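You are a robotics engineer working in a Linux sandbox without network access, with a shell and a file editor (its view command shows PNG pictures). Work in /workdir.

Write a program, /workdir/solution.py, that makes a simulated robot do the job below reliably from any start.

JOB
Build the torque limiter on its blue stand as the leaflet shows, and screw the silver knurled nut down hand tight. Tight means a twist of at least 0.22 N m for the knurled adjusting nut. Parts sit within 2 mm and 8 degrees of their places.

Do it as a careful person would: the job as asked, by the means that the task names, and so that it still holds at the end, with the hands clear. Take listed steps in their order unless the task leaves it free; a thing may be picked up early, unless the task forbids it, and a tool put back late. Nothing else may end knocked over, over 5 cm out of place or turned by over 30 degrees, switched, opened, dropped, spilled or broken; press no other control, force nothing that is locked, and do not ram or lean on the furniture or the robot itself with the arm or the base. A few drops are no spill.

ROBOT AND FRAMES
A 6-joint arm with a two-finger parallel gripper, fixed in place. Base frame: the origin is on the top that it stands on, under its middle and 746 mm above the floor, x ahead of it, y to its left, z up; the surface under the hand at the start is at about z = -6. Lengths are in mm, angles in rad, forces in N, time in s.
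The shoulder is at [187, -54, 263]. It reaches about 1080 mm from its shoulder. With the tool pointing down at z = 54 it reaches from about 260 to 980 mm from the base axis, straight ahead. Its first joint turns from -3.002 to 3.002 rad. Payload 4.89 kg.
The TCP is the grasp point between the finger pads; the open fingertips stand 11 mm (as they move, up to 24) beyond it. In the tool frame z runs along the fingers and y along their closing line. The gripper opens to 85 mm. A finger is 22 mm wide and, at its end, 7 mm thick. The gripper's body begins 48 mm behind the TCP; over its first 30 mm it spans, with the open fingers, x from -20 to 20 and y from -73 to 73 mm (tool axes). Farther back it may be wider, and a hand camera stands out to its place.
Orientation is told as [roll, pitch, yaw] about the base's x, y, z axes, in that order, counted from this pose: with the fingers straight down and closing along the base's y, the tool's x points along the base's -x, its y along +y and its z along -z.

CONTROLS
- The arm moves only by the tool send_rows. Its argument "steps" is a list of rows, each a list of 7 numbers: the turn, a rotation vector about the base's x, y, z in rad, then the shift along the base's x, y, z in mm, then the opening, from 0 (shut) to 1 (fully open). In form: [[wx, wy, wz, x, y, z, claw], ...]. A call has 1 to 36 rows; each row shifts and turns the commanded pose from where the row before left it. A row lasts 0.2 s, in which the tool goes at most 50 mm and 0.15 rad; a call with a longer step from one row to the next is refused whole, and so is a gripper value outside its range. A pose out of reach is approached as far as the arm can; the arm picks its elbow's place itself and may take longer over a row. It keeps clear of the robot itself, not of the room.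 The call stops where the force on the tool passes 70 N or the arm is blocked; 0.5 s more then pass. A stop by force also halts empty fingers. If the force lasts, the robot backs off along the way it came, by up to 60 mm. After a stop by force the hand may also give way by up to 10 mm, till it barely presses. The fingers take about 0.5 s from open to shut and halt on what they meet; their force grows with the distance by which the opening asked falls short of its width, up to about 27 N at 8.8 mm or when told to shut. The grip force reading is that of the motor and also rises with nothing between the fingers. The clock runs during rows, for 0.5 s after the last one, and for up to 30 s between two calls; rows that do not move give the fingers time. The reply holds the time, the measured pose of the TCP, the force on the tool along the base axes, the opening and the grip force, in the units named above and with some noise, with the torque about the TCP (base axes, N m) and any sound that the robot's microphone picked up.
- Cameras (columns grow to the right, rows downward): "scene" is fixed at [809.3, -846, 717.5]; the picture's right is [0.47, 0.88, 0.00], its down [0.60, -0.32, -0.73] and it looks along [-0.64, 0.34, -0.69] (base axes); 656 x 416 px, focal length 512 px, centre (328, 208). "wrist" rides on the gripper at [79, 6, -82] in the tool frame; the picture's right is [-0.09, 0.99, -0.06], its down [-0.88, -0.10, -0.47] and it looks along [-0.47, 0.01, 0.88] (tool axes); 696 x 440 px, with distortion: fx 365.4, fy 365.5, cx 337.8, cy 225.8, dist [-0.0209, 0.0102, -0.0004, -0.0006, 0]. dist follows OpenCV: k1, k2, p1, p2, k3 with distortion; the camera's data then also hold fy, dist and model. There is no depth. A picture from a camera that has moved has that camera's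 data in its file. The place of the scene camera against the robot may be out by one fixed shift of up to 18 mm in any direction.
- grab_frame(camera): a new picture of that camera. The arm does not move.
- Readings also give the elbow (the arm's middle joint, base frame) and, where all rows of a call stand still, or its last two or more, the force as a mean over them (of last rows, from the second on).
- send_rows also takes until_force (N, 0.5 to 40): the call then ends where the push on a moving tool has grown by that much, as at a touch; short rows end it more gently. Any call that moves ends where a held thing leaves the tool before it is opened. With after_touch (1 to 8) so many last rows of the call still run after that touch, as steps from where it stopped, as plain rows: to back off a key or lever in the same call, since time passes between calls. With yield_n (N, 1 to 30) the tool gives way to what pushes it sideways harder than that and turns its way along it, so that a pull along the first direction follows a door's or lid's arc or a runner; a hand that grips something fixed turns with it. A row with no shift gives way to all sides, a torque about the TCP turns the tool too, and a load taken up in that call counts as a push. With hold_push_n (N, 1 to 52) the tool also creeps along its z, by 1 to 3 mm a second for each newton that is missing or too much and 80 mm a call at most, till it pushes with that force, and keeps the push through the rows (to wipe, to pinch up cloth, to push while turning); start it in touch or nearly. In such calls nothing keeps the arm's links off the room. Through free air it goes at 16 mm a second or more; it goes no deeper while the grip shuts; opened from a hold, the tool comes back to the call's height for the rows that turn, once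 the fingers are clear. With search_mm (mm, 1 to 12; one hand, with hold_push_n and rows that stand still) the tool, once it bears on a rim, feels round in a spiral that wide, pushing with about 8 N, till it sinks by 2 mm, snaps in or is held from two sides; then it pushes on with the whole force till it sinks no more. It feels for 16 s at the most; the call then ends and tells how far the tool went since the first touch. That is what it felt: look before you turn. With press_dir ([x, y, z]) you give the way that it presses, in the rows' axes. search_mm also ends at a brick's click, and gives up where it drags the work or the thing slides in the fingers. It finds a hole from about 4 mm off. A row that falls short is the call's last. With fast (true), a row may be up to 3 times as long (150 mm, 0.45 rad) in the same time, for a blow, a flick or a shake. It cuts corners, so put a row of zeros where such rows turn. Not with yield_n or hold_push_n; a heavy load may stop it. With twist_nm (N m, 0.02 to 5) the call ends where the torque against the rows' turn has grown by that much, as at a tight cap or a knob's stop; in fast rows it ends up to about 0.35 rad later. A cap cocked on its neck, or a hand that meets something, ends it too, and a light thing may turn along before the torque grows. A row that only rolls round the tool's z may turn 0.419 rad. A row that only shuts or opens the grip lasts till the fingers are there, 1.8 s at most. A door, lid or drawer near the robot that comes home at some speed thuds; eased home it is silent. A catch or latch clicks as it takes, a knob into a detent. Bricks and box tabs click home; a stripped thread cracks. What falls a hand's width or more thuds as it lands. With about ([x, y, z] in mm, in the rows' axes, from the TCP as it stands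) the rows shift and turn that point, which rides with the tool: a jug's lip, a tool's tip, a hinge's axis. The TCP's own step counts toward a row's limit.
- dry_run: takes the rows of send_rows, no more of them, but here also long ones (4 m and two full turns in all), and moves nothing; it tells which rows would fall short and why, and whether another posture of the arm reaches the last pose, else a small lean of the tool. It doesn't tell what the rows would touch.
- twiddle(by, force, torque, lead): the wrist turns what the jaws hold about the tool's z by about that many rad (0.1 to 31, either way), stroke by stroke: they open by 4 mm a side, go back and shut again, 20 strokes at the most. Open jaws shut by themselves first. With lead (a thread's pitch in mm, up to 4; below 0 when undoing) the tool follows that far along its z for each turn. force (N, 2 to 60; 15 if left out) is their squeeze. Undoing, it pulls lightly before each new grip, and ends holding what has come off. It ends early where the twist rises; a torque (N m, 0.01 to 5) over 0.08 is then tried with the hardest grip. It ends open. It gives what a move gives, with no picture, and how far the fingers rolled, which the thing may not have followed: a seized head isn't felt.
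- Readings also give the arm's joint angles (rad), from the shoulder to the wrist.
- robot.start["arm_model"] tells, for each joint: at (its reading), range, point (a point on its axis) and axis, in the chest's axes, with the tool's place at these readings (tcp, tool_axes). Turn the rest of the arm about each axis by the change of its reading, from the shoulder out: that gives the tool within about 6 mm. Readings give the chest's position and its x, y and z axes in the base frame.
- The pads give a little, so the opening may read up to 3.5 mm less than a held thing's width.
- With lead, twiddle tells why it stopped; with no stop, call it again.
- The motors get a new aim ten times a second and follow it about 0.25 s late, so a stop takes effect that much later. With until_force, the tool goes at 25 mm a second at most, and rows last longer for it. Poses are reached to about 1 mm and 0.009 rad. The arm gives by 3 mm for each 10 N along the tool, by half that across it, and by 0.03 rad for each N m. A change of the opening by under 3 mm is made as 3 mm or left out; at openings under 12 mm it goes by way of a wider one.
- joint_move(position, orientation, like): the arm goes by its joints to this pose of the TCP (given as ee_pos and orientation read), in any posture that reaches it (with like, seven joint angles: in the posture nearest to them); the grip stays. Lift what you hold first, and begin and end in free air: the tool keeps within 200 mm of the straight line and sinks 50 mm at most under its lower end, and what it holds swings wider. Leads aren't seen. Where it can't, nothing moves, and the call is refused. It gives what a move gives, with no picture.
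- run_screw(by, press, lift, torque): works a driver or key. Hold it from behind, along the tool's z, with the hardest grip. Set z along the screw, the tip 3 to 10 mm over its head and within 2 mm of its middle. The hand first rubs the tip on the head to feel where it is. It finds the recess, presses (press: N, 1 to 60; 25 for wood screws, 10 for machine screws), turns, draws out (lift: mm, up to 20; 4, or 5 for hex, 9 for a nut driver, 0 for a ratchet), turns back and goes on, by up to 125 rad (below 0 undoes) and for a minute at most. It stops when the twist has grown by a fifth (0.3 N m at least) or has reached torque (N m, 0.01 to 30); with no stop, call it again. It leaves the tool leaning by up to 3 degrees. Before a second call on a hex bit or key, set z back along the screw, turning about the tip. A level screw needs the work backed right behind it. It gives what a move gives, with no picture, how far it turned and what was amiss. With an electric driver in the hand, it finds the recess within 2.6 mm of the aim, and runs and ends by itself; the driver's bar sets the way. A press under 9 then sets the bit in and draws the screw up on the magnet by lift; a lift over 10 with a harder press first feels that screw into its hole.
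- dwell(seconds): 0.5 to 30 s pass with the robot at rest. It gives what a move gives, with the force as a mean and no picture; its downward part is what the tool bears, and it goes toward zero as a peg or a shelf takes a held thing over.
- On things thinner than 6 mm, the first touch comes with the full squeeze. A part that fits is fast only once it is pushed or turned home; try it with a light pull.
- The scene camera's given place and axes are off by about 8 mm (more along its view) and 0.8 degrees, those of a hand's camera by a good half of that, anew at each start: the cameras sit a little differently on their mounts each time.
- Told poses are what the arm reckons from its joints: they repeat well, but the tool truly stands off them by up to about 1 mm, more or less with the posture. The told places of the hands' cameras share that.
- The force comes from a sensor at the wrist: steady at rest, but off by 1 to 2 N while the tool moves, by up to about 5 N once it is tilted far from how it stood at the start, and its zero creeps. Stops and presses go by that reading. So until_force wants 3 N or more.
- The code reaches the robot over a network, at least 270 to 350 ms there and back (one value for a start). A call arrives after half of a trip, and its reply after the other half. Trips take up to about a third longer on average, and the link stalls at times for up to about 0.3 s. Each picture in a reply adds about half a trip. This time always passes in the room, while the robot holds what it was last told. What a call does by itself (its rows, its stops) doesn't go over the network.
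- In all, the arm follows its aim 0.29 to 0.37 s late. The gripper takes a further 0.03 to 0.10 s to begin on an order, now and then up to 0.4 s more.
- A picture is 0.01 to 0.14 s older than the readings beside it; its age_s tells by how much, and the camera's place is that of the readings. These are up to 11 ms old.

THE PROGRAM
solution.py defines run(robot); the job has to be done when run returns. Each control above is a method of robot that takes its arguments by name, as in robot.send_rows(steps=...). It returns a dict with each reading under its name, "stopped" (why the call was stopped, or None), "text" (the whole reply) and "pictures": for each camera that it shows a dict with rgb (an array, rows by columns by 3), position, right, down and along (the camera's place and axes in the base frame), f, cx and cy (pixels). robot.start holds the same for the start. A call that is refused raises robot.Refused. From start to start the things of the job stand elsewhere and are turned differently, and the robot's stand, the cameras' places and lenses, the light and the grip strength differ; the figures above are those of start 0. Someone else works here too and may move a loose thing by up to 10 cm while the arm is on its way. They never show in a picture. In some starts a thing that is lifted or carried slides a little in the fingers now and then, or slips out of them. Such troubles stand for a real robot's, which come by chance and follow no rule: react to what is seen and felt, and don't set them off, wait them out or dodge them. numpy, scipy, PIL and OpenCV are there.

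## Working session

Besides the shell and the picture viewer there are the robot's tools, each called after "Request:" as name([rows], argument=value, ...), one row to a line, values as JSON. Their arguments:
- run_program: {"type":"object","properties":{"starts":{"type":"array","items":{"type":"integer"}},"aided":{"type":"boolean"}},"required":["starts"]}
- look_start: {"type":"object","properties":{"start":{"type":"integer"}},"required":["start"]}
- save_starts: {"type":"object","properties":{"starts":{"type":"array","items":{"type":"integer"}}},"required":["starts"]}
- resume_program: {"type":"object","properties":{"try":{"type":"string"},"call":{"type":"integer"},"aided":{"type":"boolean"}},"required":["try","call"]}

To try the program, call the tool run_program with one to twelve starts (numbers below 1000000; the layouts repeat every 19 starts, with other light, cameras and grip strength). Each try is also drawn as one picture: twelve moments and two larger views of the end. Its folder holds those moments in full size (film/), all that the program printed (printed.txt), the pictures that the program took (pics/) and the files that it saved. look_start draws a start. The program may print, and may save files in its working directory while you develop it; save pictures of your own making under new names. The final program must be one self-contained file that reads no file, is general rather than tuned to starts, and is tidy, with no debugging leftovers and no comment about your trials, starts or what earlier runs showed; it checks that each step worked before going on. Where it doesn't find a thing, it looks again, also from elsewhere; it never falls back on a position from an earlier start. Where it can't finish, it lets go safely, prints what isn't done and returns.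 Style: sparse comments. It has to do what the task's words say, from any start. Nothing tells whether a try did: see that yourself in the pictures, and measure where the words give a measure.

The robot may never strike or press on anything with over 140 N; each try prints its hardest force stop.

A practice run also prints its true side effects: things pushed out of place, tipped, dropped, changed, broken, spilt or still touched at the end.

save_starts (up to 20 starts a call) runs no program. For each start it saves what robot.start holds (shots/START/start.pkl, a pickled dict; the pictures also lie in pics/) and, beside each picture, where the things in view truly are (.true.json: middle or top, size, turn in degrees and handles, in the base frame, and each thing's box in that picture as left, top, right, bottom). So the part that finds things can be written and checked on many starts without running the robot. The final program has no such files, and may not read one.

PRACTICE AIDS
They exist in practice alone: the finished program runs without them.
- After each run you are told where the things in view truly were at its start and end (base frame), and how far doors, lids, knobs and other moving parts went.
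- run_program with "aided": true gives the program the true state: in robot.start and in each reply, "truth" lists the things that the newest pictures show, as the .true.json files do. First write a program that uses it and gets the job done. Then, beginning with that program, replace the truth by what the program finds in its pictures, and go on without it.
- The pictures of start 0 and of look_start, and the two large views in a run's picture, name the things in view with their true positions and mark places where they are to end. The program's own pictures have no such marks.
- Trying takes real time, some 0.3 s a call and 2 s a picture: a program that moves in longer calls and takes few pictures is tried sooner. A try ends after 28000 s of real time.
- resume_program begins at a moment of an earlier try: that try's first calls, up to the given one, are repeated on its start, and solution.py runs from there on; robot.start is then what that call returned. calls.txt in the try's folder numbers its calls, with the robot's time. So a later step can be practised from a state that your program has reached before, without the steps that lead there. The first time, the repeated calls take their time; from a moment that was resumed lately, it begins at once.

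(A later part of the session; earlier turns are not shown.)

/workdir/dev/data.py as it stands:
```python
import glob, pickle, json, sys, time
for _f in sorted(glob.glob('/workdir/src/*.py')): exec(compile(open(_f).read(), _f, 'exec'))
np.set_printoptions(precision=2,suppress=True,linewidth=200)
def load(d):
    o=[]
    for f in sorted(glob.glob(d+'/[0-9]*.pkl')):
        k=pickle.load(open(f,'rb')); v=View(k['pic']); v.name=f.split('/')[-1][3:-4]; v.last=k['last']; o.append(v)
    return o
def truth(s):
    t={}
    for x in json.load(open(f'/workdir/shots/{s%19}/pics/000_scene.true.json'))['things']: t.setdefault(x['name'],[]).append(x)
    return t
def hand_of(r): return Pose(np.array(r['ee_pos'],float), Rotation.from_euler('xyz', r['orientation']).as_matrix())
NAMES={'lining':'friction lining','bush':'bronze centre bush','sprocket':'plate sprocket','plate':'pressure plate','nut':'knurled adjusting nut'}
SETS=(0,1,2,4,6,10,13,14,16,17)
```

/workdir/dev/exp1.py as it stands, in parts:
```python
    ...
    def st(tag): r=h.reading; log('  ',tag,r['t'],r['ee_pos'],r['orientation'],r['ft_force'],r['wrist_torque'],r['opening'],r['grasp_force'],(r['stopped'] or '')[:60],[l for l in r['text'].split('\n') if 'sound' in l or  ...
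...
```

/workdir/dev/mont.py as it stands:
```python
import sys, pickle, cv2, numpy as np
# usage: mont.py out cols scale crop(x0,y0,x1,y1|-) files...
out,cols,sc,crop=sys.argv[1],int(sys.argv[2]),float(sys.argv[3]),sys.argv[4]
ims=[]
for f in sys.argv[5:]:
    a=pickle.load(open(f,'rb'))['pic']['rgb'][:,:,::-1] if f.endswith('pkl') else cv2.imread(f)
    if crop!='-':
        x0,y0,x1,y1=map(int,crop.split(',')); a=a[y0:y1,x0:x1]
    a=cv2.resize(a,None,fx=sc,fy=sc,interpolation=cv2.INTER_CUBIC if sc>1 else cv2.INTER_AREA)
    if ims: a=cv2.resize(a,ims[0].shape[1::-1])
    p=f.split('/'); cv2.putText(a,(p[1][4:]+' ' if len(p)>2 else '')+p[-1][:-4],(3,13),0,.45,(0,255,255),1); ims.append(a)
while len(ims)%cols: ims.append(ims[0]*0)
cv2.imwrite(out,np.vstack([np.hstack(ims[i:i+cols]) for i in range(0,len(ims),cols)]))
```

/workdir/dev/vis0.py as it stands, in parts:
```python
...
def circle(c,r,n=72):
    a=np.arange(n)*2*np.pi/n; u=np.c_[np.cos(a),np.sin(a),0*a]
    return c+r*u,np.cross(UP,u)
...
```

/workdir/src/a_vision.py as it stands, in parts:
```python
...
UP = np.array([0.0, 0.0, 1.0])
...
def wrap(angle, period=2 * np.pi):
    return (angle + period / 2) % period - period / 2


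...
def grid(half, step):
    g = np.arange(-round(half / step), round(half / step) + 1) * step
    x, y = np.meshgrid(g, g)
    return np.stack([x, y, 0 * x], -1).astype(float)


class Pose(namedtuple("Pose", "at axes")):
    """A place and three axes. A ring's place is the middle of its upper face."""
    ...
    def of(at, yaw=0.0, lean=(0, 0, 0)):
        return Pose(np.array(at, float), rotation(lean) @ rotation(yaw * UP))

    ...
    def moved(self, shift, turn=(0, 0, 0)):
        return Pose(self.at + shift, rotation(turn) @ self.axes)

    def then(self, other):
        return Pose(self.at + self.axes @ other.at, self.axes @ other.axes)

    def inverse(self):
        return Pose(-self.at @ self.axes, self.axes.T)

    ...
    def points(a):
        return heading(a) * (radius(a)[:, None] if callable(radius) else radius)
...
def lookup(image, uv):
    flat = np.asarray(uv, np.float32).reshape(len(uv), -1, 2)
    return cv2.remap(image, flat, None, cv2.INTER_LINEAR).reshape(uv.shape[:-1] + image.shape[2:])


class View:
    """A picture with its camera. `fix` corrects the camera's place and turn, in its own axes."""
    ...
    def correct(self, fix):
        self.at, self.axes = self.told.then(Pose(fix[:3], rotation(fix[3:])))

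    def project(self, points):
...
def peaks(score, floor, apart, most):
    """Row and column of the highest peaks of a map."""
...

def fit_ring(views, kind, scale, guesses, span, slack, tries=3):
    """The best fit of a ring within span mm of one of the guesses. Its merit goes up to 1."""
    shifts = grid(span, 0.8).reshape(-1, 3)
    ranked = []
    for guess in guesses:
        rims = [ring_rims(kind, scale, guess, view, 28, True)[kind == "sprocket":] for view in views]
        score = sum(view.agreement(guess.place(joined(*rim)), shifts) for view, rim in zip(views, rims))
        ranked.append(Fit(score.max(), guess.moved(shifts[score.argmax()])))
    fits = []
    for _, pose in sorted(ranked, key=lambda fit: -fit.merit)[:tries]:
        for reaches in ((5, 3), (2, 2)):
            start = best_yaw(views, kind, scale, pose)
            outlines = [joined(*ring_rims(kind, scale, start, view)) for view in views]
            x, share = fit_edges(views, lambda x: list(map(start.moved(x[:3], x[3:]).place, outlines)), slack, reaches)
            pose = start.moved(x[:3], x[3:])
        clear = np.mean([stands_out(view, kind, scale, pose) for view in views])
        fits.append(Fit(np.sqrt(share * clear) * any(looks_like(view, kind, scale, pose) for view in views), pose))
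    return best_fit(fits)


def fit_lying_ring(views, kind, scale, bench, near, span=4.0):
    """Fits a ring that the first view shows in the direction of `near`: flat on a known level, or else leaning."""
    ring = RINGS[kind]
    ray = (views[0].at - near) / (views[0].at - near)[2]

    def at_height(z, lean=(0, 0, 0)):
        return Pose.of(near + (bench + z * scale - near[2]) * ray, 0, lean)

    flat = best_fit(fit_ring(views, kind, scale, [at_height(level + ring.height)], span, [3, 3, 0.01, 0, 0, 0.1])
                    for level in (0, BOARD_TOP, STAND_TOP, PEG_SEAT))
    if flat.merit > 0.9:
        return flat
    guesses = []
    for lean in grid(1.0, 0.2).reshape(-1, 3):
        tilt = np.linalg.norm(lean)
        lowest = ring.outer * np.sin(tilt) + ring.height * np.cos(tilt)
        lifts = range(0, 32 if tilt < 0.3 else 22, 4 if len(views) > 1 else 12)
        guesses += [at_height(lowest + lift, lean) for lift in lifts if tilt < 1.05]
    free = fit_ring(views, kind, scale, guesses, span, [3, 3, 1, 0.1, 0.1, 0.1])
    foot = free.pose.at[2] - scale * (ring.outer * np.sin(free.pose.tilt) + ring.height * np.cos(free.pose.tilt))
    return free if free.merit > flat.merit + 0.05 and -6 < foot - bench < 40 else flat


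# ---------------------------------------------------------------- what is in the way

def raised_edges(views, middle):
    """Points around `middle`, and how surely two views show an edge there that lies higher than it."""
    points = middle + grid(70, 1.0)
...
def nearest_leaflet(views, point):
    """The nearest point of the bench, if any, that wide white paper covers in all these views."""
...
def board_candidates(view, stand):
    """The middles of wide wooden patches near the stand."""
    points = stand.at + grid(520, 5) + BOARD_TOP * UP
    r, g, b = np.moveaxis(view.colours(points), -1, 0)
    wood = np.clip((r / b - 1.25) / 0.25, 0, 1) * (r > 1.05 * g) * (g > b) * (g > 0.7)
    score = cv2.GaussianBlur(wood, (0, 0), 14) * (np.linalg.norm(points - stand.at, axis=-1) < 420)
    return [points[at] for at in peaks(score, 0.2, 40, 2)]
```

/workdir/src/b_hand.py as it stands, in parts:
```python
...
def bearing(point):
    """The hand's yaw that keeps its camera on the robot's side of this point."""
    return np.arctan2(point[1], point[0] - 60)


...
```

View /workdir/start0/pics/000_scene.png

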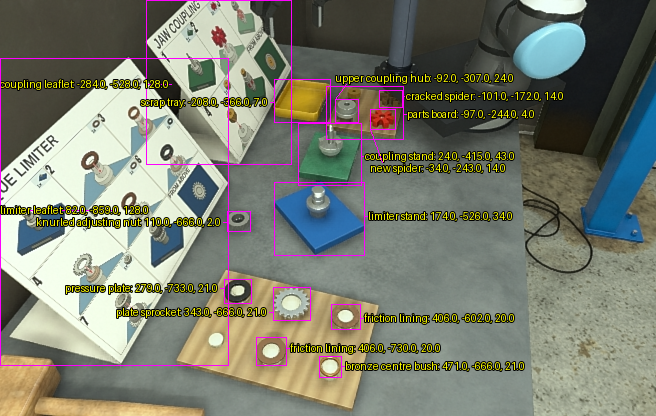

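```bash
cd /workdir && cat dev/t4.py dev/t3.py; ls runs runs/007_start17 runs/005_start0; cat runs/007_start17/log.txt | cut -c1-260 | head -70
```

```text
exec(open('dev/data.py').read())
cal=pickle.load(open('dev/cal.pkl','rb'))
o=[]
for s in range(39):
    d=pickle.load(open(f'shots/{s}/start.pkl','rb')); t=truth(s); S=t['limiter stand'][0]
    c=np.mean([p['centre'] for k in ('lining','bush','sprocket','plate') for p in t[NAMES[k]]],0)
    o.append([int(np.linalg.norm((p-c)[:2])) for p in board_candidates(View(d['pictures']['scene']),Pose.of([*S['centre'][:2],-4]))][:1])
print(o)
for s in SETS:
    V=load(f'runs/005_start{s}'); t=truth(s); fix,st,sc=cal[s]
    for v in V: v.correct(fix)
    dz=st.at[2]-t['limiter stand'][0]['foot_top_z'][0]
    for kind in RINGS:
        far=[v for v in V if v.name==('nutfar' if kind=='nut' else 'board')][0]; t0=time.time()
        C=ring_candidates(far,kind,sc,st.at[2]); t1=time.time()
        T=t[NAMES[kind]][0]; c=np.array([*T['centre'][:2],T['centre'][2]+T['size'][2]/2+dz])
        F=[fit_lying_ring([far],kind,sc,st.at[2],p.at) for p in C]
        txt=' '.join(('*' if min(np.linalg.norm(p.at[:2]-q['centre'][:2]) for q in t[NAMES[kind]])<15 else '')+'%.0f'%(100*f.merit) for p,f in zip(C,F))
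        g=[f.pose for p,f in zip(C,F) if np.linalg.norm(p.at[:2]-c[:2])<15]
        if not g: print(s,kind,'MISSED',txt); continue
        near=[v for v in V if v.name==kind][:1]
        sh,p=fit_lying_ring([far]+near,kind,sc,st.at[2],g[0].at)
        yaw=np.degrees(wrap(p.yaw-np.radians(T['yaw']),np.pi if kind=='plate' else np.pi/9)) if kind in('plate','sprocket') else 0
        print(s,kind[:4],(p.at-c).round(1),'t%.0f y%.1f m%.2f'%(np.degrees(p.tilt),yaw,sh),'|',txt,'%.0fs'%(time.time()-t0))
exec(open('dev/data.py').read())
for s in range(39):
    d=pickle.load(open(f'shots/{s}/start.pkl','rb')); S=truth(s)['limiter stand'][0]
    v=View(d['pictures']['scene'])
    print(s,' | '.join('%.2f d%.0f y%.0f'%(q,np.linalg.norm(p.at[:2]-S['centre'][:2]),np.degrees(wrap(p.yaw-np.radians(S['yaw']),np.pi))) for q,p in stand_candidates(v,-4)),end=' ;; ' if s%2==0 else '\n')
print()
out={}
for s in SETS:
    V=load(f'runs/005_start{s}')[:5]; S=truth(s)['limiter stand'][0]; t0=time.time()
    mount=hand_of(V[0].last).inverse().then(V[0].told)
    q,p=stand_candidates(V[0],-4)[0]
    fits=[fit_stand(v,p,1,14) for v in V]
    fix,st,sc,sh=calibrate(V,[f[0] for f in fits],mount)
    out[s]=fix,st,sc
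    print(s,'%.2f'%q,np.array([f[1] for f in fits]),fix[:3],fix[3:]*1e3,st.at-[*S['centre'][:2],S['foot_top_z'][0]],'yaw %.1f sc %.3f sh %.2f t%.1f'%(np.degrees(wrap(st.yaw-np.radians(S['yaw']),np.pi)),sc/(S['size'][0]/150),sh,time.time()-t0))
    # free plate dims
    outl=[st.inverse().place(stand_outline(st,sc,v)) for v in V]
    def model(x):
        f=fix+np.r_[mount.axes.T@[x[0],x[1],0],x[2:5]]
        o=[]
        for v,(P,T) in zip(V,outl):
            v.correct(f); P=P.copy(); pl=P[:,2]<30; P[pl]=P[pl]*[1+x[10],1+x[11],1]+[x[13],x[14],x[12]]; P[~pl,:2]*=1+x[9]; o.append(st.moved(x[5:8],x[8]*UP).place((P,T)))
        return o
    x,sh=fit_edges(V,model,[4,4,.008,.008,.008,20,20,30,.1,.1,.1,.1,5,3,3],(3,2,2)); k=sc/(S['size'][0]/150)
    print('     flange r %.2f half %.2f %.2f top %.2f off'%(21.8*(1+x[9])*k,75*(1+x[10])*k,55*(1+x[11])*k,50-(34*k-x[12])),x[13:15],'%.2f'%sh)
pickle.dump(out,open('dev/cal.pkl','wb'))
runs:
002_start0
003_start0
005_start0
005_start1
005_start10
005_start13
005_start14
005_start16
005_start17
005_start2
005_start4
005_start6
006_start17
007_start0
007_start17

runs/005_start0:
00_standfar.pkl
01_hub.pkl
02_hub.pkl
03_hub.pkl
04_hub.pkl
05_board.pkl
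06_lining.pkl
07_bush.pkl
08_cal.pkl
09_cal.pkl
10_cal.pkl
11_sprocket.pkl
12_lining.pkl
13_plate.pkl
14_nutfar.pkl
15_nut.pkl
16_nut.pkl
calls.txt
film
film.png
log.txt
pics
printed.txt
solution.py

runs/007_start17:
00_hub.pkl
01_hub.pkl
02_hub.pkl
03_hub.pkl
04_lining.pkl
05_sidelining.pkl
06_heldlining.pkl
07_donelining.pkl
08_bush.pkl
09_sidebush.pkl
10_heldbush.pkl
11_donebush.pkl
12_sprocket.pkl
13_sidesprocket.pkl
14_heldsprocket.pkl
15_donesprocket.pkl
16_lining.pkl
17_sidelining.pkl
18_heldlining.pkl
19_donelining.pkl
20_plate.pkl
21_sideplate.pkl
22_heldplate.pkl
23_doneplate.pkl
24_nut.pkl
25_sidenut.pkl
26_heldnut.pkl
27_nuton.pkl
28_tw.pkl
29_tw.pkl
30_tw.pkl
calls.txt
film
film.png
log.txt
pics
printed.txt
solution.py
   touch 29.9 [908.3, 52.3, 92.3] [0.0, 0.004, 0.061] [-0.1, -0.1, 0.7] [0.02, 0.04, 0.0] 0.0 28.7 stopped in row 26: the force on the tool changed by as much  []
stand [908.4   51.57  -5.46] [909.0, 52.0, 32.0] [-4.0, 69.0] sc 0.9336236234779149 0.9632107023411371 dz 1.2498002961357884
lining [713.18 -95.11  20.79] [714.0, -95.0, 20.0] 0.8958333333333334 -0.014166397334153069 178.0
   at 38.3 [713.6, -95.0, 39.7] [0.002, -0.002, -0.145] [0.2, -0.1, 0.0] [0.02, 0.03, 0.0] 56.9 0.1  []
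   shut 40.7 [713.6, -95.1, 39.9] [-0.003, -0.002, -0.145] [0.4, 0.6, 1.0] [-0.06, 0.06, -0.01] 41.0 35.4  []
   lift 42.6 [713.3, -95.4, 51.4] [-0.003, -0.002, -0.145] [0.1, -0.3, -0.5] [0.05, 0.01, -0.01] 41.0 34.9  []
  held [ -0.45  -0.   -19.11] 8.293893354356499 seen [  0.47  -0.32 -19.2 ] [-1.6  -1.41  0.  ] 8.07191115142986 0.8402777777777778
   err [ 0.11 -0.15  0.54]
   down 59.8 [908.9, 51.4, 64.1] [-0.004, 0.002, 0.064] [-1.8, 0.0, 7.0] [0.11, 0.03, 0.04] 41.0 35.8  []
   above seat [ 0.02 -0.28  0.03]
   open 62.0 [908.9, 51.3, 64.1] [-0.002, 0.002, 0.064] [-0.3, 0.0, 0.5] [0.01, -0.04, 0.01] 56.9 0.0  []
   truth [([909.0, 52.0, 44.0], 0, -170.0), ([698.0, 71.0, 20.0], 0, -173.0)]
bush [ 629.46 -101.81   22.4 ] [630.0, -102.0, 21.0] 0.9166666666666666 -0.0027126928978420265 8.0
   at 72.3 [629.9, -101.9, 41.4] [-0.005, 0.0, -0.18] [0.0, -0.1, 0.8] [0.02, 0.01, 0.0] 44.9 0.1  []
   shut 74.0 [629.9, -102.0, 41.6] [-0.005, 0.0, -0.173] [0.3, 0.1, 0.5] [-0.01, 0.03, 0.01] 28.9 35.8  []
   lift 76.0 [629.8, -101.9, 52.8] [-0.005, -0.002, -0.173] [0.2, 0.0, -0.2] [0.0, 0.02, -0.02] 28.9 35.5  []
  held [ -0.47   0.   -19.19] 9.909457076944271 seen [  0.24  -0.34 -19.34] [ 0.23 -0.64  0.  ] 9.909344352334777 0.8541666666666666
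   err [ 0.46 -0.21 -0.18]
   err [-0.54 -0.11 -0.28]
   err [-0.64 -0.11 -1.08]
   err [ 0.26  0.79 -0.58]
   down 96.1 [908.6, 51.8, 69.0] [-0.005, 0.0, 0.057] [-0.6, 0.0, 0.9] [0.0, -0.08, 0.0] 28.9 36.4 stopped in row 32: the force on the tool changed by as much  []
   above seat [-0.26  0.11 -0.48]
   open 97.9 [908.7, 51.8, 69.0] [-0.005, 0.0, 0.057] [-0.4, 0.2, 0.1] [-0.02, -0.05, 0.01] 44.5 0.0  []
   truth [([909.0, 52.0, 48.0], 0, 21.0)]
sprocket [705.39 -10.12  23.07] [706.0, -10.0, 21.0] 0.8796296296296297 -10.630838515515647 -170.0
   at 107.5 [705.9, -10.7, 37.9] [0.004, 0.003, -0.187] [-0.1, -0.2, 0.5] [0.03, -0.01, -0.01] 71.8 0.1  []
   shut 109.2 [705.8, -10.7, 38.0] [0.004, 0.003, -0.187] [-0.1, 0.0, 0.9] [0.0, -0.02, 0.0] 54.2 36.4  []
   lift 111.2 [705.6, -10.4, 49.5] [0.004, 0.003, -0.187] [0.1, -0.2, -0.9] [0.04, 0.02, -0.01] 54.2 35.9  []
  held [ -0.46   0.   -14.93] 0.08381627455892206 seen [ -0.77  -0.5  -13.81] [-0.57  0.04  0.  ] 0.3800530365075483 0.8935185185185185
   err [-0.09 -0.76 -0.07]
   err [-0.19  0.84 -0.47]
   err [-0.19 -0.46 -0.57]
   err [ 0.01  0.84 -0.77]
   down 130.4 [908.6, 51.7, 65.9] [0.002, 0.004, 0.063] [-0.2, -0.5, 1.0] [0.04, 0.0, 0.01] 54.2 35.6 stopped in row 32: the force on the tool changed by as much  []
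   above seat [-0.32  0.13  0.41]
   open 132.2 [908.6, 51.8, 65.8] [0.0, 0.004, 0.063] [0.0, 0.0, 0.4] [0.0, 0.01, -0.01] 71.4 0.1  []
   truth [([909.0, 52.0, 49.0], 0, -156.0)]
lining [696.69  70.22  21.05] [698.0, 71.0, 20.0] 0.9444444444444444 2.643336228546096 -173.0
   at 141.7 [696.3, 69.9, 39.3] [0.003, -0.004, 0.106] [-0.2, 0.0, 0.4] [0.0, -0.02, -0.01] 57.3 0.0  []
   shut 143.4 [696.4, 69.9, 39.5] [0.003, -0.004, 0.106] [0.0, 0.0, 0.3] [0.01, -0.01, 0.01] 41.0 36.0  []
   lift 145.3 [696.4, 69.9, 51.9] [0.003, -0.004, 0.106] [-0.2, -0.1, -0.5] [0.02, -0.03, 0.0] 41.0 35.4  []
  held [  0.25   0.   -18.45] -3.430359917201224 seen [  1.39  -0.1  -19.53] [-1.05 -1.04  0.  ] -5.044330776801463 0.8402777777777778
   err [ 0.18  0.49 -0.02]
   err [ 0.18 -0.61 -0.62]
   err [ 0.18  0.59 -0.02]
   err [-0.92 -0.61 -0.22]
   down 163.7 [908.3, 51.2, 72.9] [0.0, -0.005, 0.063] [-0.4, -0.1, 1.1] [0.0, -0.03, 0.01] 41.0 35.8 stopped in row 27: the force on the tool changed by as much  []
   above seat [ 0.24 -0.35  0.16]
   open 165.4 [908.3, 51.2, 72.9] [-0.002, -0.005, 0.063] [-0.1, 0.1, 0.9] [-0.01, -0.01, 0.0] 56.9 0.0  []
   truth [([909.0, 52.0, 44.0], 0, -170.0), ([910.0, 51.0, 53.0], 0, -175.0)]
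plate [622.05 -18.64  22.82] [623.0, -18.0, 21.0] 0.8888888888888888 43.944869683462464 -132.0
   at 175.2 [622.0, -18.4, 40.1] [0.006, 0.004, -0.028] [-0.1, 0.0, 0.4] [0.0, -0.01, 0.0] 56.9 0.0  []
   shut 176.9 [622.1, -18.4, 40.5] [-0.002, 0.002, -0.028] [-1.1, 0.4, 3.2] [0.05, 0.0, -0.02] 41.0 36.0  []
   lift 178.9 [621.8, -18.3, 51.6] [-0.002, 0.002, -0.03] [0.0, -0.5, -2.6] [0.06, 0.01, -0.04] 41.0 35.9  []
  held [ -0.01  -0.   -17.68] 45.54903687735193 seen [  0.5   -0.33 -18.21] [-2.83 -0.4   0.  ] 87.98648408979604 0.4444444444444444
   err [-0.35 -0.   -1.52]
   err [-0.65  0.1  -0.42]
   err [-0.65  0.2  -0.72]
   err [ 0.05 -0.1  -0.62]
   down 195.6 [908.0, 51.5, 77.3] [-0.002, 0.0, -0.129] [0.8, 0.0, 1.6] [0.0, -0.08, 0.01] 41.0 35.4 stopped in row 22: the force on the tool changed by as much  []
   above seat [-0.41 -0.1  -0.27]
   open 197.4 [907.1, 51.6, 77.4] [-0.002, 0.0, -0.129] [-0.2, 0.1, 0.5] [-0.02, -0.03, -0.01] 57.3 0.0  []
   truth [([909.0, 51.0, 58.0], 0, -142.0)]
nut [ 707.81 -172.76    9.88] [708.0, -173.0, 3.0] 1.0 0.08753828858945517 -111.0
   at 207.9 [707.7, -172.2, 20.9] [-0.004, -0.002, -0.264] [-0.2, -0.2, 0.6] [0.03, -0.02, -0.02] 54.2 0.1  []
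   shut 209.6 [707.7, -172.2, 21.0] [-0.004, -0.002, -0.264] [0.1, 0.1, 0.7] [0.0, 0.01, 0.0] 38.2 35.6  []
   lift 211.5 [708.2, -172.6, 33.7] [-0.004, -0.002, -0.264] [-0.3, 0.0, -0.6] [0.0, -0.04, -0.01] 38.2 35.4  []
  held [  0.23  -0.   -11.12] 15.213853357901083 seen [  0.46  -0.27 -10.87] [ 0.21 -0.24  0.  ] 15.213190858872258 0.9027777777777778
   err [-0.75 -0.7   0.16]
```

```bash
cd /workdir && python3 dev/mont.py dev/m.png 4 0.6 - runs/007_start17/*held*.pkl runs/007_start17/*done*.pkl runs/007_start17/*nuton*.pkl; python3 -c "
import json
for x in json.load(open('shots/0/pics/000_scene.true.json'))['things']: print(x)"
```

```text
{'name': 'limiter stand', 'centre': [174.0, -526.0, 34.0], 'size': [151.0, 111.0, 80.0], 'yaw': -176.0, 'tilt': 0, 'foot_top_z': [-6.0, 74.0], 'box': [274, 182, 364, 255]}
{'name': 'friction lining', 'centre': [406.0, -602.0, 20.0], 'size': [44.0, 44.0, 4.0], 'yaw': -40.0, 'tilt': 0, 'foot_top_z': [18.0, 22.0], 'box': [331, 304, 360, 329]}
{'name': 'bronze centre bush', 'centre': [471.0, -666.0, 21.0], 'size': [31.0, 31.0, 6.0], 'yaw': -32.0, 'tilt': 0, 'foot_top_z': [18.0, 24.0], 'box': [319, 356, 341, 377]}
{'name': 'plate sprocket', 'centre': [343.0, -666.0, 21.0], 'size': [60.0, 59.0, 6.0], 'yaw': -45.0, 'tilt': 0, 'foot_top_z': [18.0, 24.0], 'box': [273, 287, 310, 320]}
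{'name': 'friction lining', 'centre': [406.0, -730.0, 20.0], 'size': [44.0, 44.0, 4.0], 'yaw': 155.0, 'tilt': 0, 'foot_top_z': [18.0, 22.0], 'box': [256, 337, 286, 365]}
{'name': 'pressure plate', 'centre': [279.0, -733.0, 21.0], 'size': [44.0, 44.0, 6.0], 'yaw': -32.0, 'tilt': 0, 'foot_top_z': [18.0, 24.0], 'box': [224, 279, 251, 303]}
{'name': 'knurled adjusting nut', 'centre': [110.0, -666.0, 2.0], 'size': [42.0, 42.0, 16.0], 'yaw': 91.0, 'tilt': 0, 'foot_top_z': [-6.0, 10.0], 'box': [227, 211, 250, 231]}
{'name': 'coupling stand', 'centre': [24.0, -415.0, 43.0], 'size': [149.0, 107.0, 97.0], 'yaw': 138.0, 'tilt': 0, 'foot_top_z': [-6.0, 91.0], 'box': [298, 123, 361, 185]}
{'name': 'upper coupling hub', 'centre': [-92.0, -307.0, 24.0], 'size': [55.0, 55.0, 36.0], 'yaw': 138.0, 'tilt': 0, 'foot_top_z': [6.0, 42.0], 'box': [335, 99, 358, 122]}
{'name': 'coupling leaflet', 'centre': [-284.0, -528.0, 128.0], 'size': [426.0, 195.0, 269.0], 'yaw': 139.0, 'tilt': 0, 'foot_top_z': [-6.0, 263.0], 'box': [146, 0, 291, 164]}
{'name': 'new spider', 'centre': [-34.0, -243.0, 14.0], 'size': [55.0, 58.0, 16.0], 'yaw': 138.0, 'tilt': 0, 'foot_top_z': [6.0, 23.0], 'box': [370, 109, 395, 129]}
{'name': 'scrap tray', 'centre': [-208.0, -366.0, 7.0], 'size': [144.0, 110.0, 27.0], 'yaw': 138.0, 'tilt': 0, 'foot_top_z': [-6.0, 20.0], 'box': [274, 79, 330, 122]}
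{'name': 'parts board', 'centre': [-97.0, -244.0, 4.0], 'size': [185.0, 164.0, 21.0], 'yaw': 138.0, 'tilt': 0, 'foot_top_z': [-6.0, 14.0], 'box': [326, 86, 403, 139]}
{'name': 'cracked spider', 'centre': [-101.0, -172.0, 14.0], 'size': [55.0, 58.0, 16.0], 'yaw': 138.0, 'tilt': 0, 'foot_top_z': [6.0, 23.0], 'box': [379, 90, 402, 107]}
{'name': 'limiter leaflet', 'centre': [82.0, -859.0, 128.0], 'size': [426.0, 195.0, 269.0], 'yaw': 137.0, 'tilt': 0, 'foot_top_z': [-6.0, 263.0], 'box': [0, 58, 228, 365]}
```

View /workdir/dev/m.png

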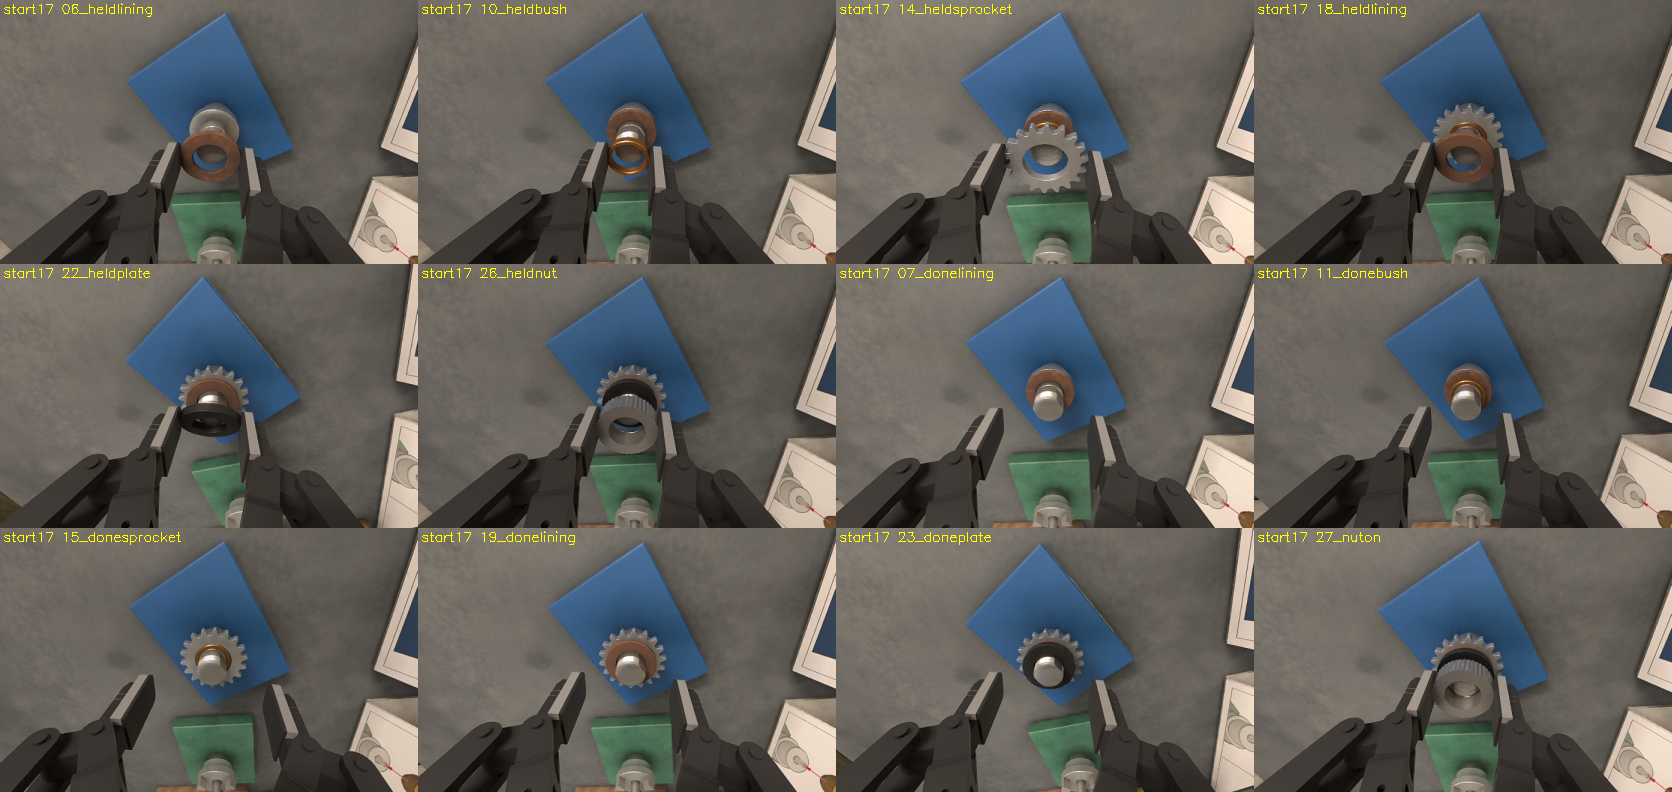

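```bash
cd /workdir && cat > dev/t5.py <<'EOF'
exec(open('dev/data.py').read())
cal=pickle.load(open('dev/cal.pkl','rb'))
ims=[]
for s in SETS:
    V=load(f'runs/005_start{s}'); t=truth(s); fix,st,sc=cal[s]
    for v in V: v.correct(fix)
    T=t[NAMES['plate']][0]; c=np.array([*T['centre'][:2],st.at[2]+30*sc])
    v=[v for v in V if v.name=='plate'][0]
    u=v.project(c).astype(int)
    a=cv2.getRectSubPix(v.image,(110,110),tuple(map(float,u)))
    a=255*(a/255)**.6
    a=cv2.resize(a,None,fx=3,fy=3,interpolation=cv2.INTER_CUBIC)[:,:,::-1].copy()
    cv2.putText(a,str(s),(3,13),0,.5,(0,255,255),1)
    ims.append(a)
cv2.imwrite('dev/m.png',np.vstack([np.hstack(ims[:5]),np.hstack(ims[5:])]))
EOF
python3 dev/t5.py
```

```text
[ WARN:0@3.914] global loadsave.cpp:1063 imwrite_ Unsupported depth image for selected encoder is fallbacked to CV_8U.
```

View /workdir/dev/m.png

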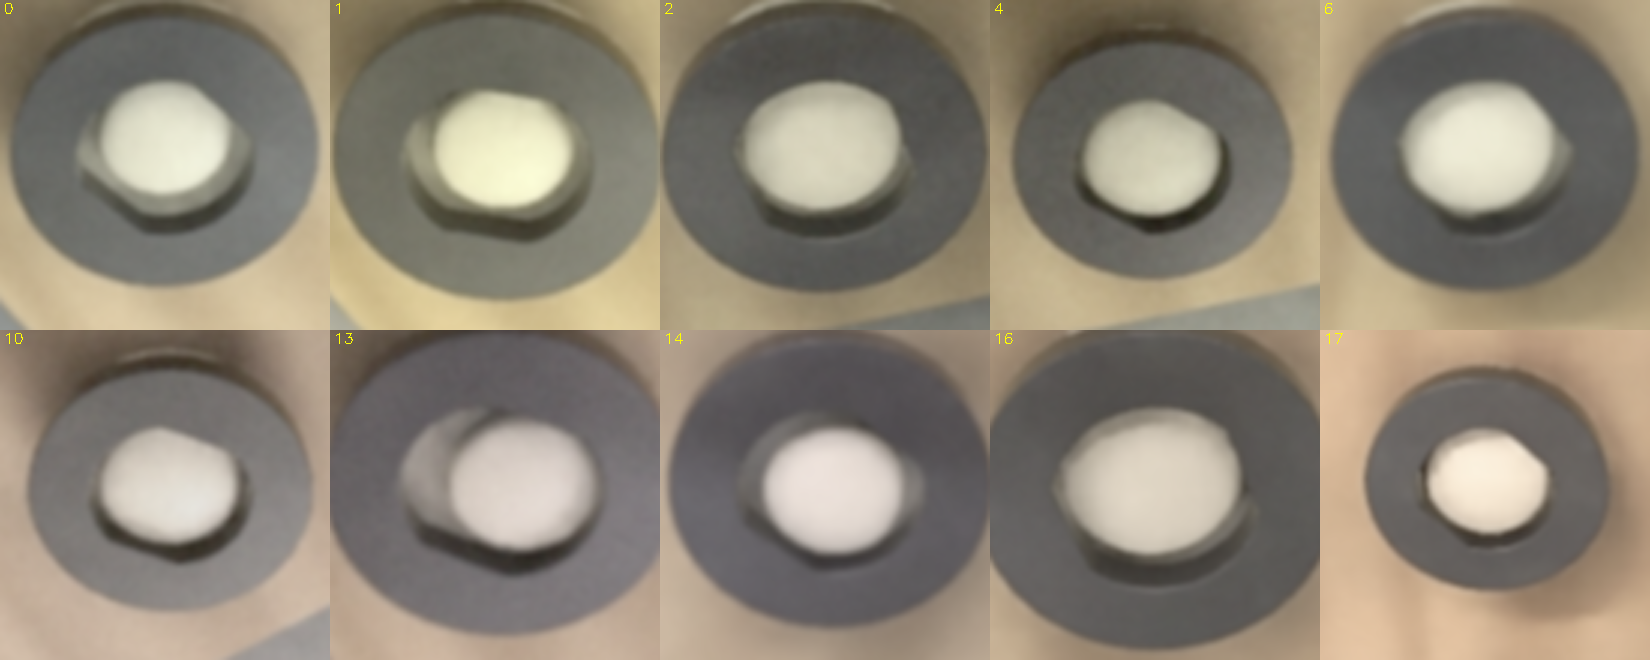

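```bash
cd /workdir && python3 - <<'EOF'
import re
p='src/a_vision.py'; s=open(p).read()
s=s.replace('''def fit_ring(views, kind, scale, guesses, span, slack, tries=3):
    """The best fit of a ring within span mm of one of the guesses. Its merit goes up to 1."""
    shifts = grid(span, 0.8).reshape(-1, 3)
''','''def fit_ring(views, kind, scale, guesses, shifts, slack, tries=3):
    """The best fit of a ring near one of the guesses, with any of the shifts. Its merit goes up to 1."""
''')
s=s.replace('''    ray = (views[0].at - near) / (views[0].at - near)[2]
''','''    ray = (views[0].at - near) / (views[0].at - near)[2]
    shifts = grid(span, 0.8).reshape(-1, 3)
''')
s=s.replace("[at_height(level + ring.height)], span,","[at_height(level + ring.height)], shifts,").replace("guesses, span, [3, 3, 1,","guesses, shifts, [3, 3, 1,")
s=s.replace('''

# ---------------------------------------------------------------- what is in the way
''','''

def fit_held_ring(views, kind, scale, expected):
    """Fits a ring that may have slid or tipped between the fingers. Views and poses are in the hand's axes."""
    shifts = grid(11, 0.8).reshape(-1, 3)
    guesses = [expected.moved(dz * UP, (0, pitch, 0)) for dz in (-6, -3, 0, 3) for pitch in np.linspace(-0.8, 0.8, 17)]
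    return fit_ring(views, kind, scale, guesses, shifts[np.abs(shifts[:, 1]) < 1], [2, 0.5, 2, 0.01, 0.1, 0.1], 5)


# ---------------------------------------------------------------- what is in the way
''')
s=s.replace('''    score = cv2.GaussianBlur(wood, (0, 0), 14) * (np.linalg.norm(points - stand.at, axis=-1) < 420)
    return [points[at] for at in peaks(score, 0.2, 40, 2)]''','''    score = cv2.GaussianBlur(wood, (0, 0), 14) - cv2.GaussianBlur(wood, (0, 0), 40)
    score *= np.clip(2 - np.linalg.norm(points - stand.at, axis=-1) / 260, 0, 1)
    return [points[at] for at in peaks(score, 0.1, 40, 3)]''').replace("grid(520, 5)","grid(700, 5)")
open(p,'w').write(s)
EOF
cat > dev/t6.py <<'EOF'
exec(open('dev/data.py').read())
o=[]
for s in range(39):
    d=pickle.load(open(f'shots/{s}/start.pkl','rb')); t=truth(s); S=t['limiter stand'][0]
    c=np.mean([p['centre'] for k in ('lining','bush','sprocket','plate') for p in t[NAMES[k]]],0)
    o.append([int(np.linalg.norm((p-c)[:2])) for p in board_candidates(View(d['pictures']['scene']),Pose.of([*S['centre'][:2],-4]))][:2])
    if s<19:
        e=np.array(d['ee_pos']); n=np.array(t[NAMES['nut']][0]['centre']); C=np.array(S['centre'])
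        print(s,e.round(),'db %.2f'%wrap(bearing(e)-bearing(C)),'r',int(np.hypot(C[0]-60,C[1])),'board',int(np.linalg.norm((c-C)[:2])),'nut',int(np.linalg.norm((n-C)[:2])),[(k,int(np.linalg.norm((np.array(v[0]['centre'])-C)[:2])),int(np.linalg.norm((np.array(v[0]['centre'])-n)[:2])),v[0]['foot_top_z'][1]) for k,v in t.items() if v[0]['foot_top_z'][1]>50 and 'limiter st' not in k and 'leaflet' not in k])
print(o)
for s in (0,17):
    F=sorted(glob.glob(f'runs/007_start{s}/*_side*.pkl')); G=sorted(glob.glob(f'runs/007_start{s}/*_held*.pkl'))
    for f,g in zip(F,G):
        V=[]
        for x in (f,g):
            k=pickle.load(open(x,'rb')); v=View(k['pic']); v.told=hand_of(k['last']).inverse().then(v.told); v.correct(k['fix']); V.append(v)
        kind=f.split('side')[1][:-4]; held=Pose(*k['held']); t0=time.time()
        m,p=fit_held_ring(V,kind,k['sc'],held)
        print(s,kind,k['last']['opening'],'%.2f'%m,held.at,p.at-held.at,np.degrees(p.lean),'%.1f'%np.degrees(wrap(p.yaw-held.yaw,np.pi)),'%.1fs'%(time.time()-t0))
EOF
python3 dev/t6.py
```

```text
0 [   2. -480.  309.] db -0.33 r 538 board 257 nut 153 [('coupling stand', 186, 265, 91.0)]
1 [ 414. -133.  263.] db 0.08 r 539 board 223 nut 371 [('coupling stand', 190, 484, 97.0)]
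2 [ 292. -375.  300.] db -0.43 r 795 board 197 nut 232 []
3 [231. 566. 271.] db -0.23 r 829 board 256 nut 276 []
4 [ 196. -386.  362.] db -0.62 r 457 board 272 nut 409 [('coupling stand', 197, 538, 101.0)]
5 [ 417. -425.  296.] db -0.78 r 814 board 198 nut 114 []
6 [ 401. -342.  295.] db 0.09 r 870 board 209 nut 138 [('wooden mallet', 426, 330, 63.0), ('lid', 730, 619, 187.0), ('bench oil can', 730, 619, 171.0)]
7 [ 32. 582. 338.] db 0.39 r 490 board 194 nut 355 []
8 [ 412. -215.  358.] db 0.21 r 799 board 234 nut 332 []
9 [343. 418. 247.] db -0.51 r 870 board 231 nut 284 []
10 [ 402. -359.  314.] db -0.57 r 446 board 209 nut 202 [('coupling stand', 222, 318, 95.0)]
11 [ 403. -312.  278.] db -0.31 r 562 board 188 nut 338 [('coupling stand', 202, 538, 92.0)]
12 [ 333. -317.  322.] db -0.61 r 424 board 241 nut 222 [('coupling stand', 236, 252, 96.0)]
13 [ 486. -303.  284.] db -0.30 r 506 board 215 nut 335 [('coupling stand', 205, 533, 92.0)]
14 [ 420. -179.  340.] db -0.62 r 827 board 274 nut 335 []
15 [-319.  539.  332.] db 0.94 r 453 board 188 nut 336 []
16 [ 481. -290.  306.] db -0.07 r 820 board 221 nut 287 []
17 [ 531. -242.  255.] db -0.54 r 850 board 248 nut 301 []
18 [156. 628. 247.] db -0.14 r 881 board 246 nut 297 [('wooden mallet', 519, 434, 56.0)]
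[[13, 652], [7], [29], [9, 599], [28, 617], [21], [15], [12, 581], [25, 549], [28], [19, 470], [20, 576], [18, 631], [34, 614], [46], [4, 582], [31], [19], [19], [6, 625], [25, 481], [29, 604], [13], [20], [41], [42, 616], [17, 589], [43], [13, 584], [51, 555], [22, 584], [29, 622], [37, 601], [40], [15, 559], [35], [38], [39], [13, 628]]
0 lining 0.0 0.00 [ -0.76   0.   -22.73] [-0.24  0.02  0.04] [-0.06 44.14  0.  ] 0.1 0.2s
0 bush 31.2 0.91 [ -0.18  -0.   -18.38] [-0.07  0.31 -0.56] [-0.14  0.02  0.  ] 0.0 0.2s
0 sprocket 58.9 0.66 [ -0.1   -0.   -13.68] [-0.42  0.58 -0.14] [ 0.09 -0.29  0.  ] 0.0 0.2s
0 lining 0.0 0.00 [ -1.09  -0.   -22.96] [-0.44  0.19  1.17] [ 0.71 44.53 -0.  ] -0.8 0.2s
0 plate 0.0 0.51 [ -0.02   0.   -16.45] [ 2.23  0.2  -0.77] [ 0.02 -0.7   0.  ] -65.1 0.6s
0 nut 41.7 0.78 [ -0.11  -0.   -11.58] [ 0.25  0.   -1.41] [-0.07 -0.44  0.  ] -0.1 0.2s
17 lining 41.0 0.89 [ -0.45  -0.   -19.11] [ 1.43 -0.1  -0.15] [-1.07 -1.24  0.  ] -5.6 0.2s
17 bush 28.9 0.92 [ -0.47   0.   -19.19] [ 0.43 -0.14  0.69] [ 0.14 -0.01  0.  ] -0.5 0.2s
17 sprocket 54.2 0.61 [ -0.46   0.   -14.93] [ 1.23 -0.64 -4.02] [ 0.78  8.17 -0.  ] -0.3 0.2s
17 lining 41.0 0.89 [  0.25   0.   -18.45] [ 1.13  0.   -0.23] [-0.79 -0.63  0.  ] 3.0 0.2s
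17 plate 41.0 0.70 [ -0.01  -0.   -17.68] [ 2.21 -0.3  -0.9 ] [ 0.21 28.13 -0.  ] 0.6 0.6s
17 nut 38.2 0.71 [  0.23  -0.   -11.12] [ 0.24 -0.4   0.16] [ 0.07 -0.06  0.  ] 0.0 0.2s
```

```bash
cd /workdir && cat > dev/t7.py <<'EOF'
exec(open('dev/data.py').read())
cal=pickle.load(open('dev/cal.pkl','rb'))
ims=[]
for s in (0,1,10,13,14,16):
    V=load(f'runs/005_start{s}'); t=truth(s); fix,st,sc=cal[s]
    for v in V: v.correct(fix)
    T=t[NAMES['nut']][0]; c=np.array(T['centre']); c[2]+=st.at[2]-t['limiter stand'][0]['foot_top_z'][0]
    N=[v for v in V if v.name=='nut']; far=[v for v in V if v.name=='nutfar'][0]
    P,w=raised_edges(N,c-3*UP)
    a=lookup(N[0].image,N[0].project(P.reshape(141,141,3)))[:,:,::-1]
    b=np.dstack([w.reshape(141,141)*255]*3)
    scene=View(pickle.load(open(f'shots/{s}/start.pkl','rb'))['pictures']['scene'])
    g=np.array([*c[:2],st.at[2]]); L=nearest_leaflet([far,scene],g)
    pts=g+grid(280,4)
    f=[lookup(v.image,v.project(pts))[:,:,::-1].copy() for v in (far,scene)]
    if L is not None:
        for x in f: cv2.circle(x,tuple(((L-g)[:2]/4+70).astype(int)),3,(0,0,255),-1)
    print(s,(N[0].at-N[1].at).round(),None if L is None else L-g)
    ims.append(cv2.resize(np.vstack([a,b,*f]).astype(np.uint8),None,fx=1.8,fy=1.8))
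cv2.imwrite('dev/m.png',np.hstack(ims))
EOF
python3 dev/t7.py
```

```text
0 [ 39.  54. -14.] [-24. -68.   0.]
1 [-18.  54. -15.] [  20. -104.    0.]
10 [-37.  64. -15.] [ 20. -68.   0.]
13 [-60.  41. -15.] None
14 [-54.  36. -16.] [ 20. 140.   0.]
16 [-12.  61. -15.] None
```

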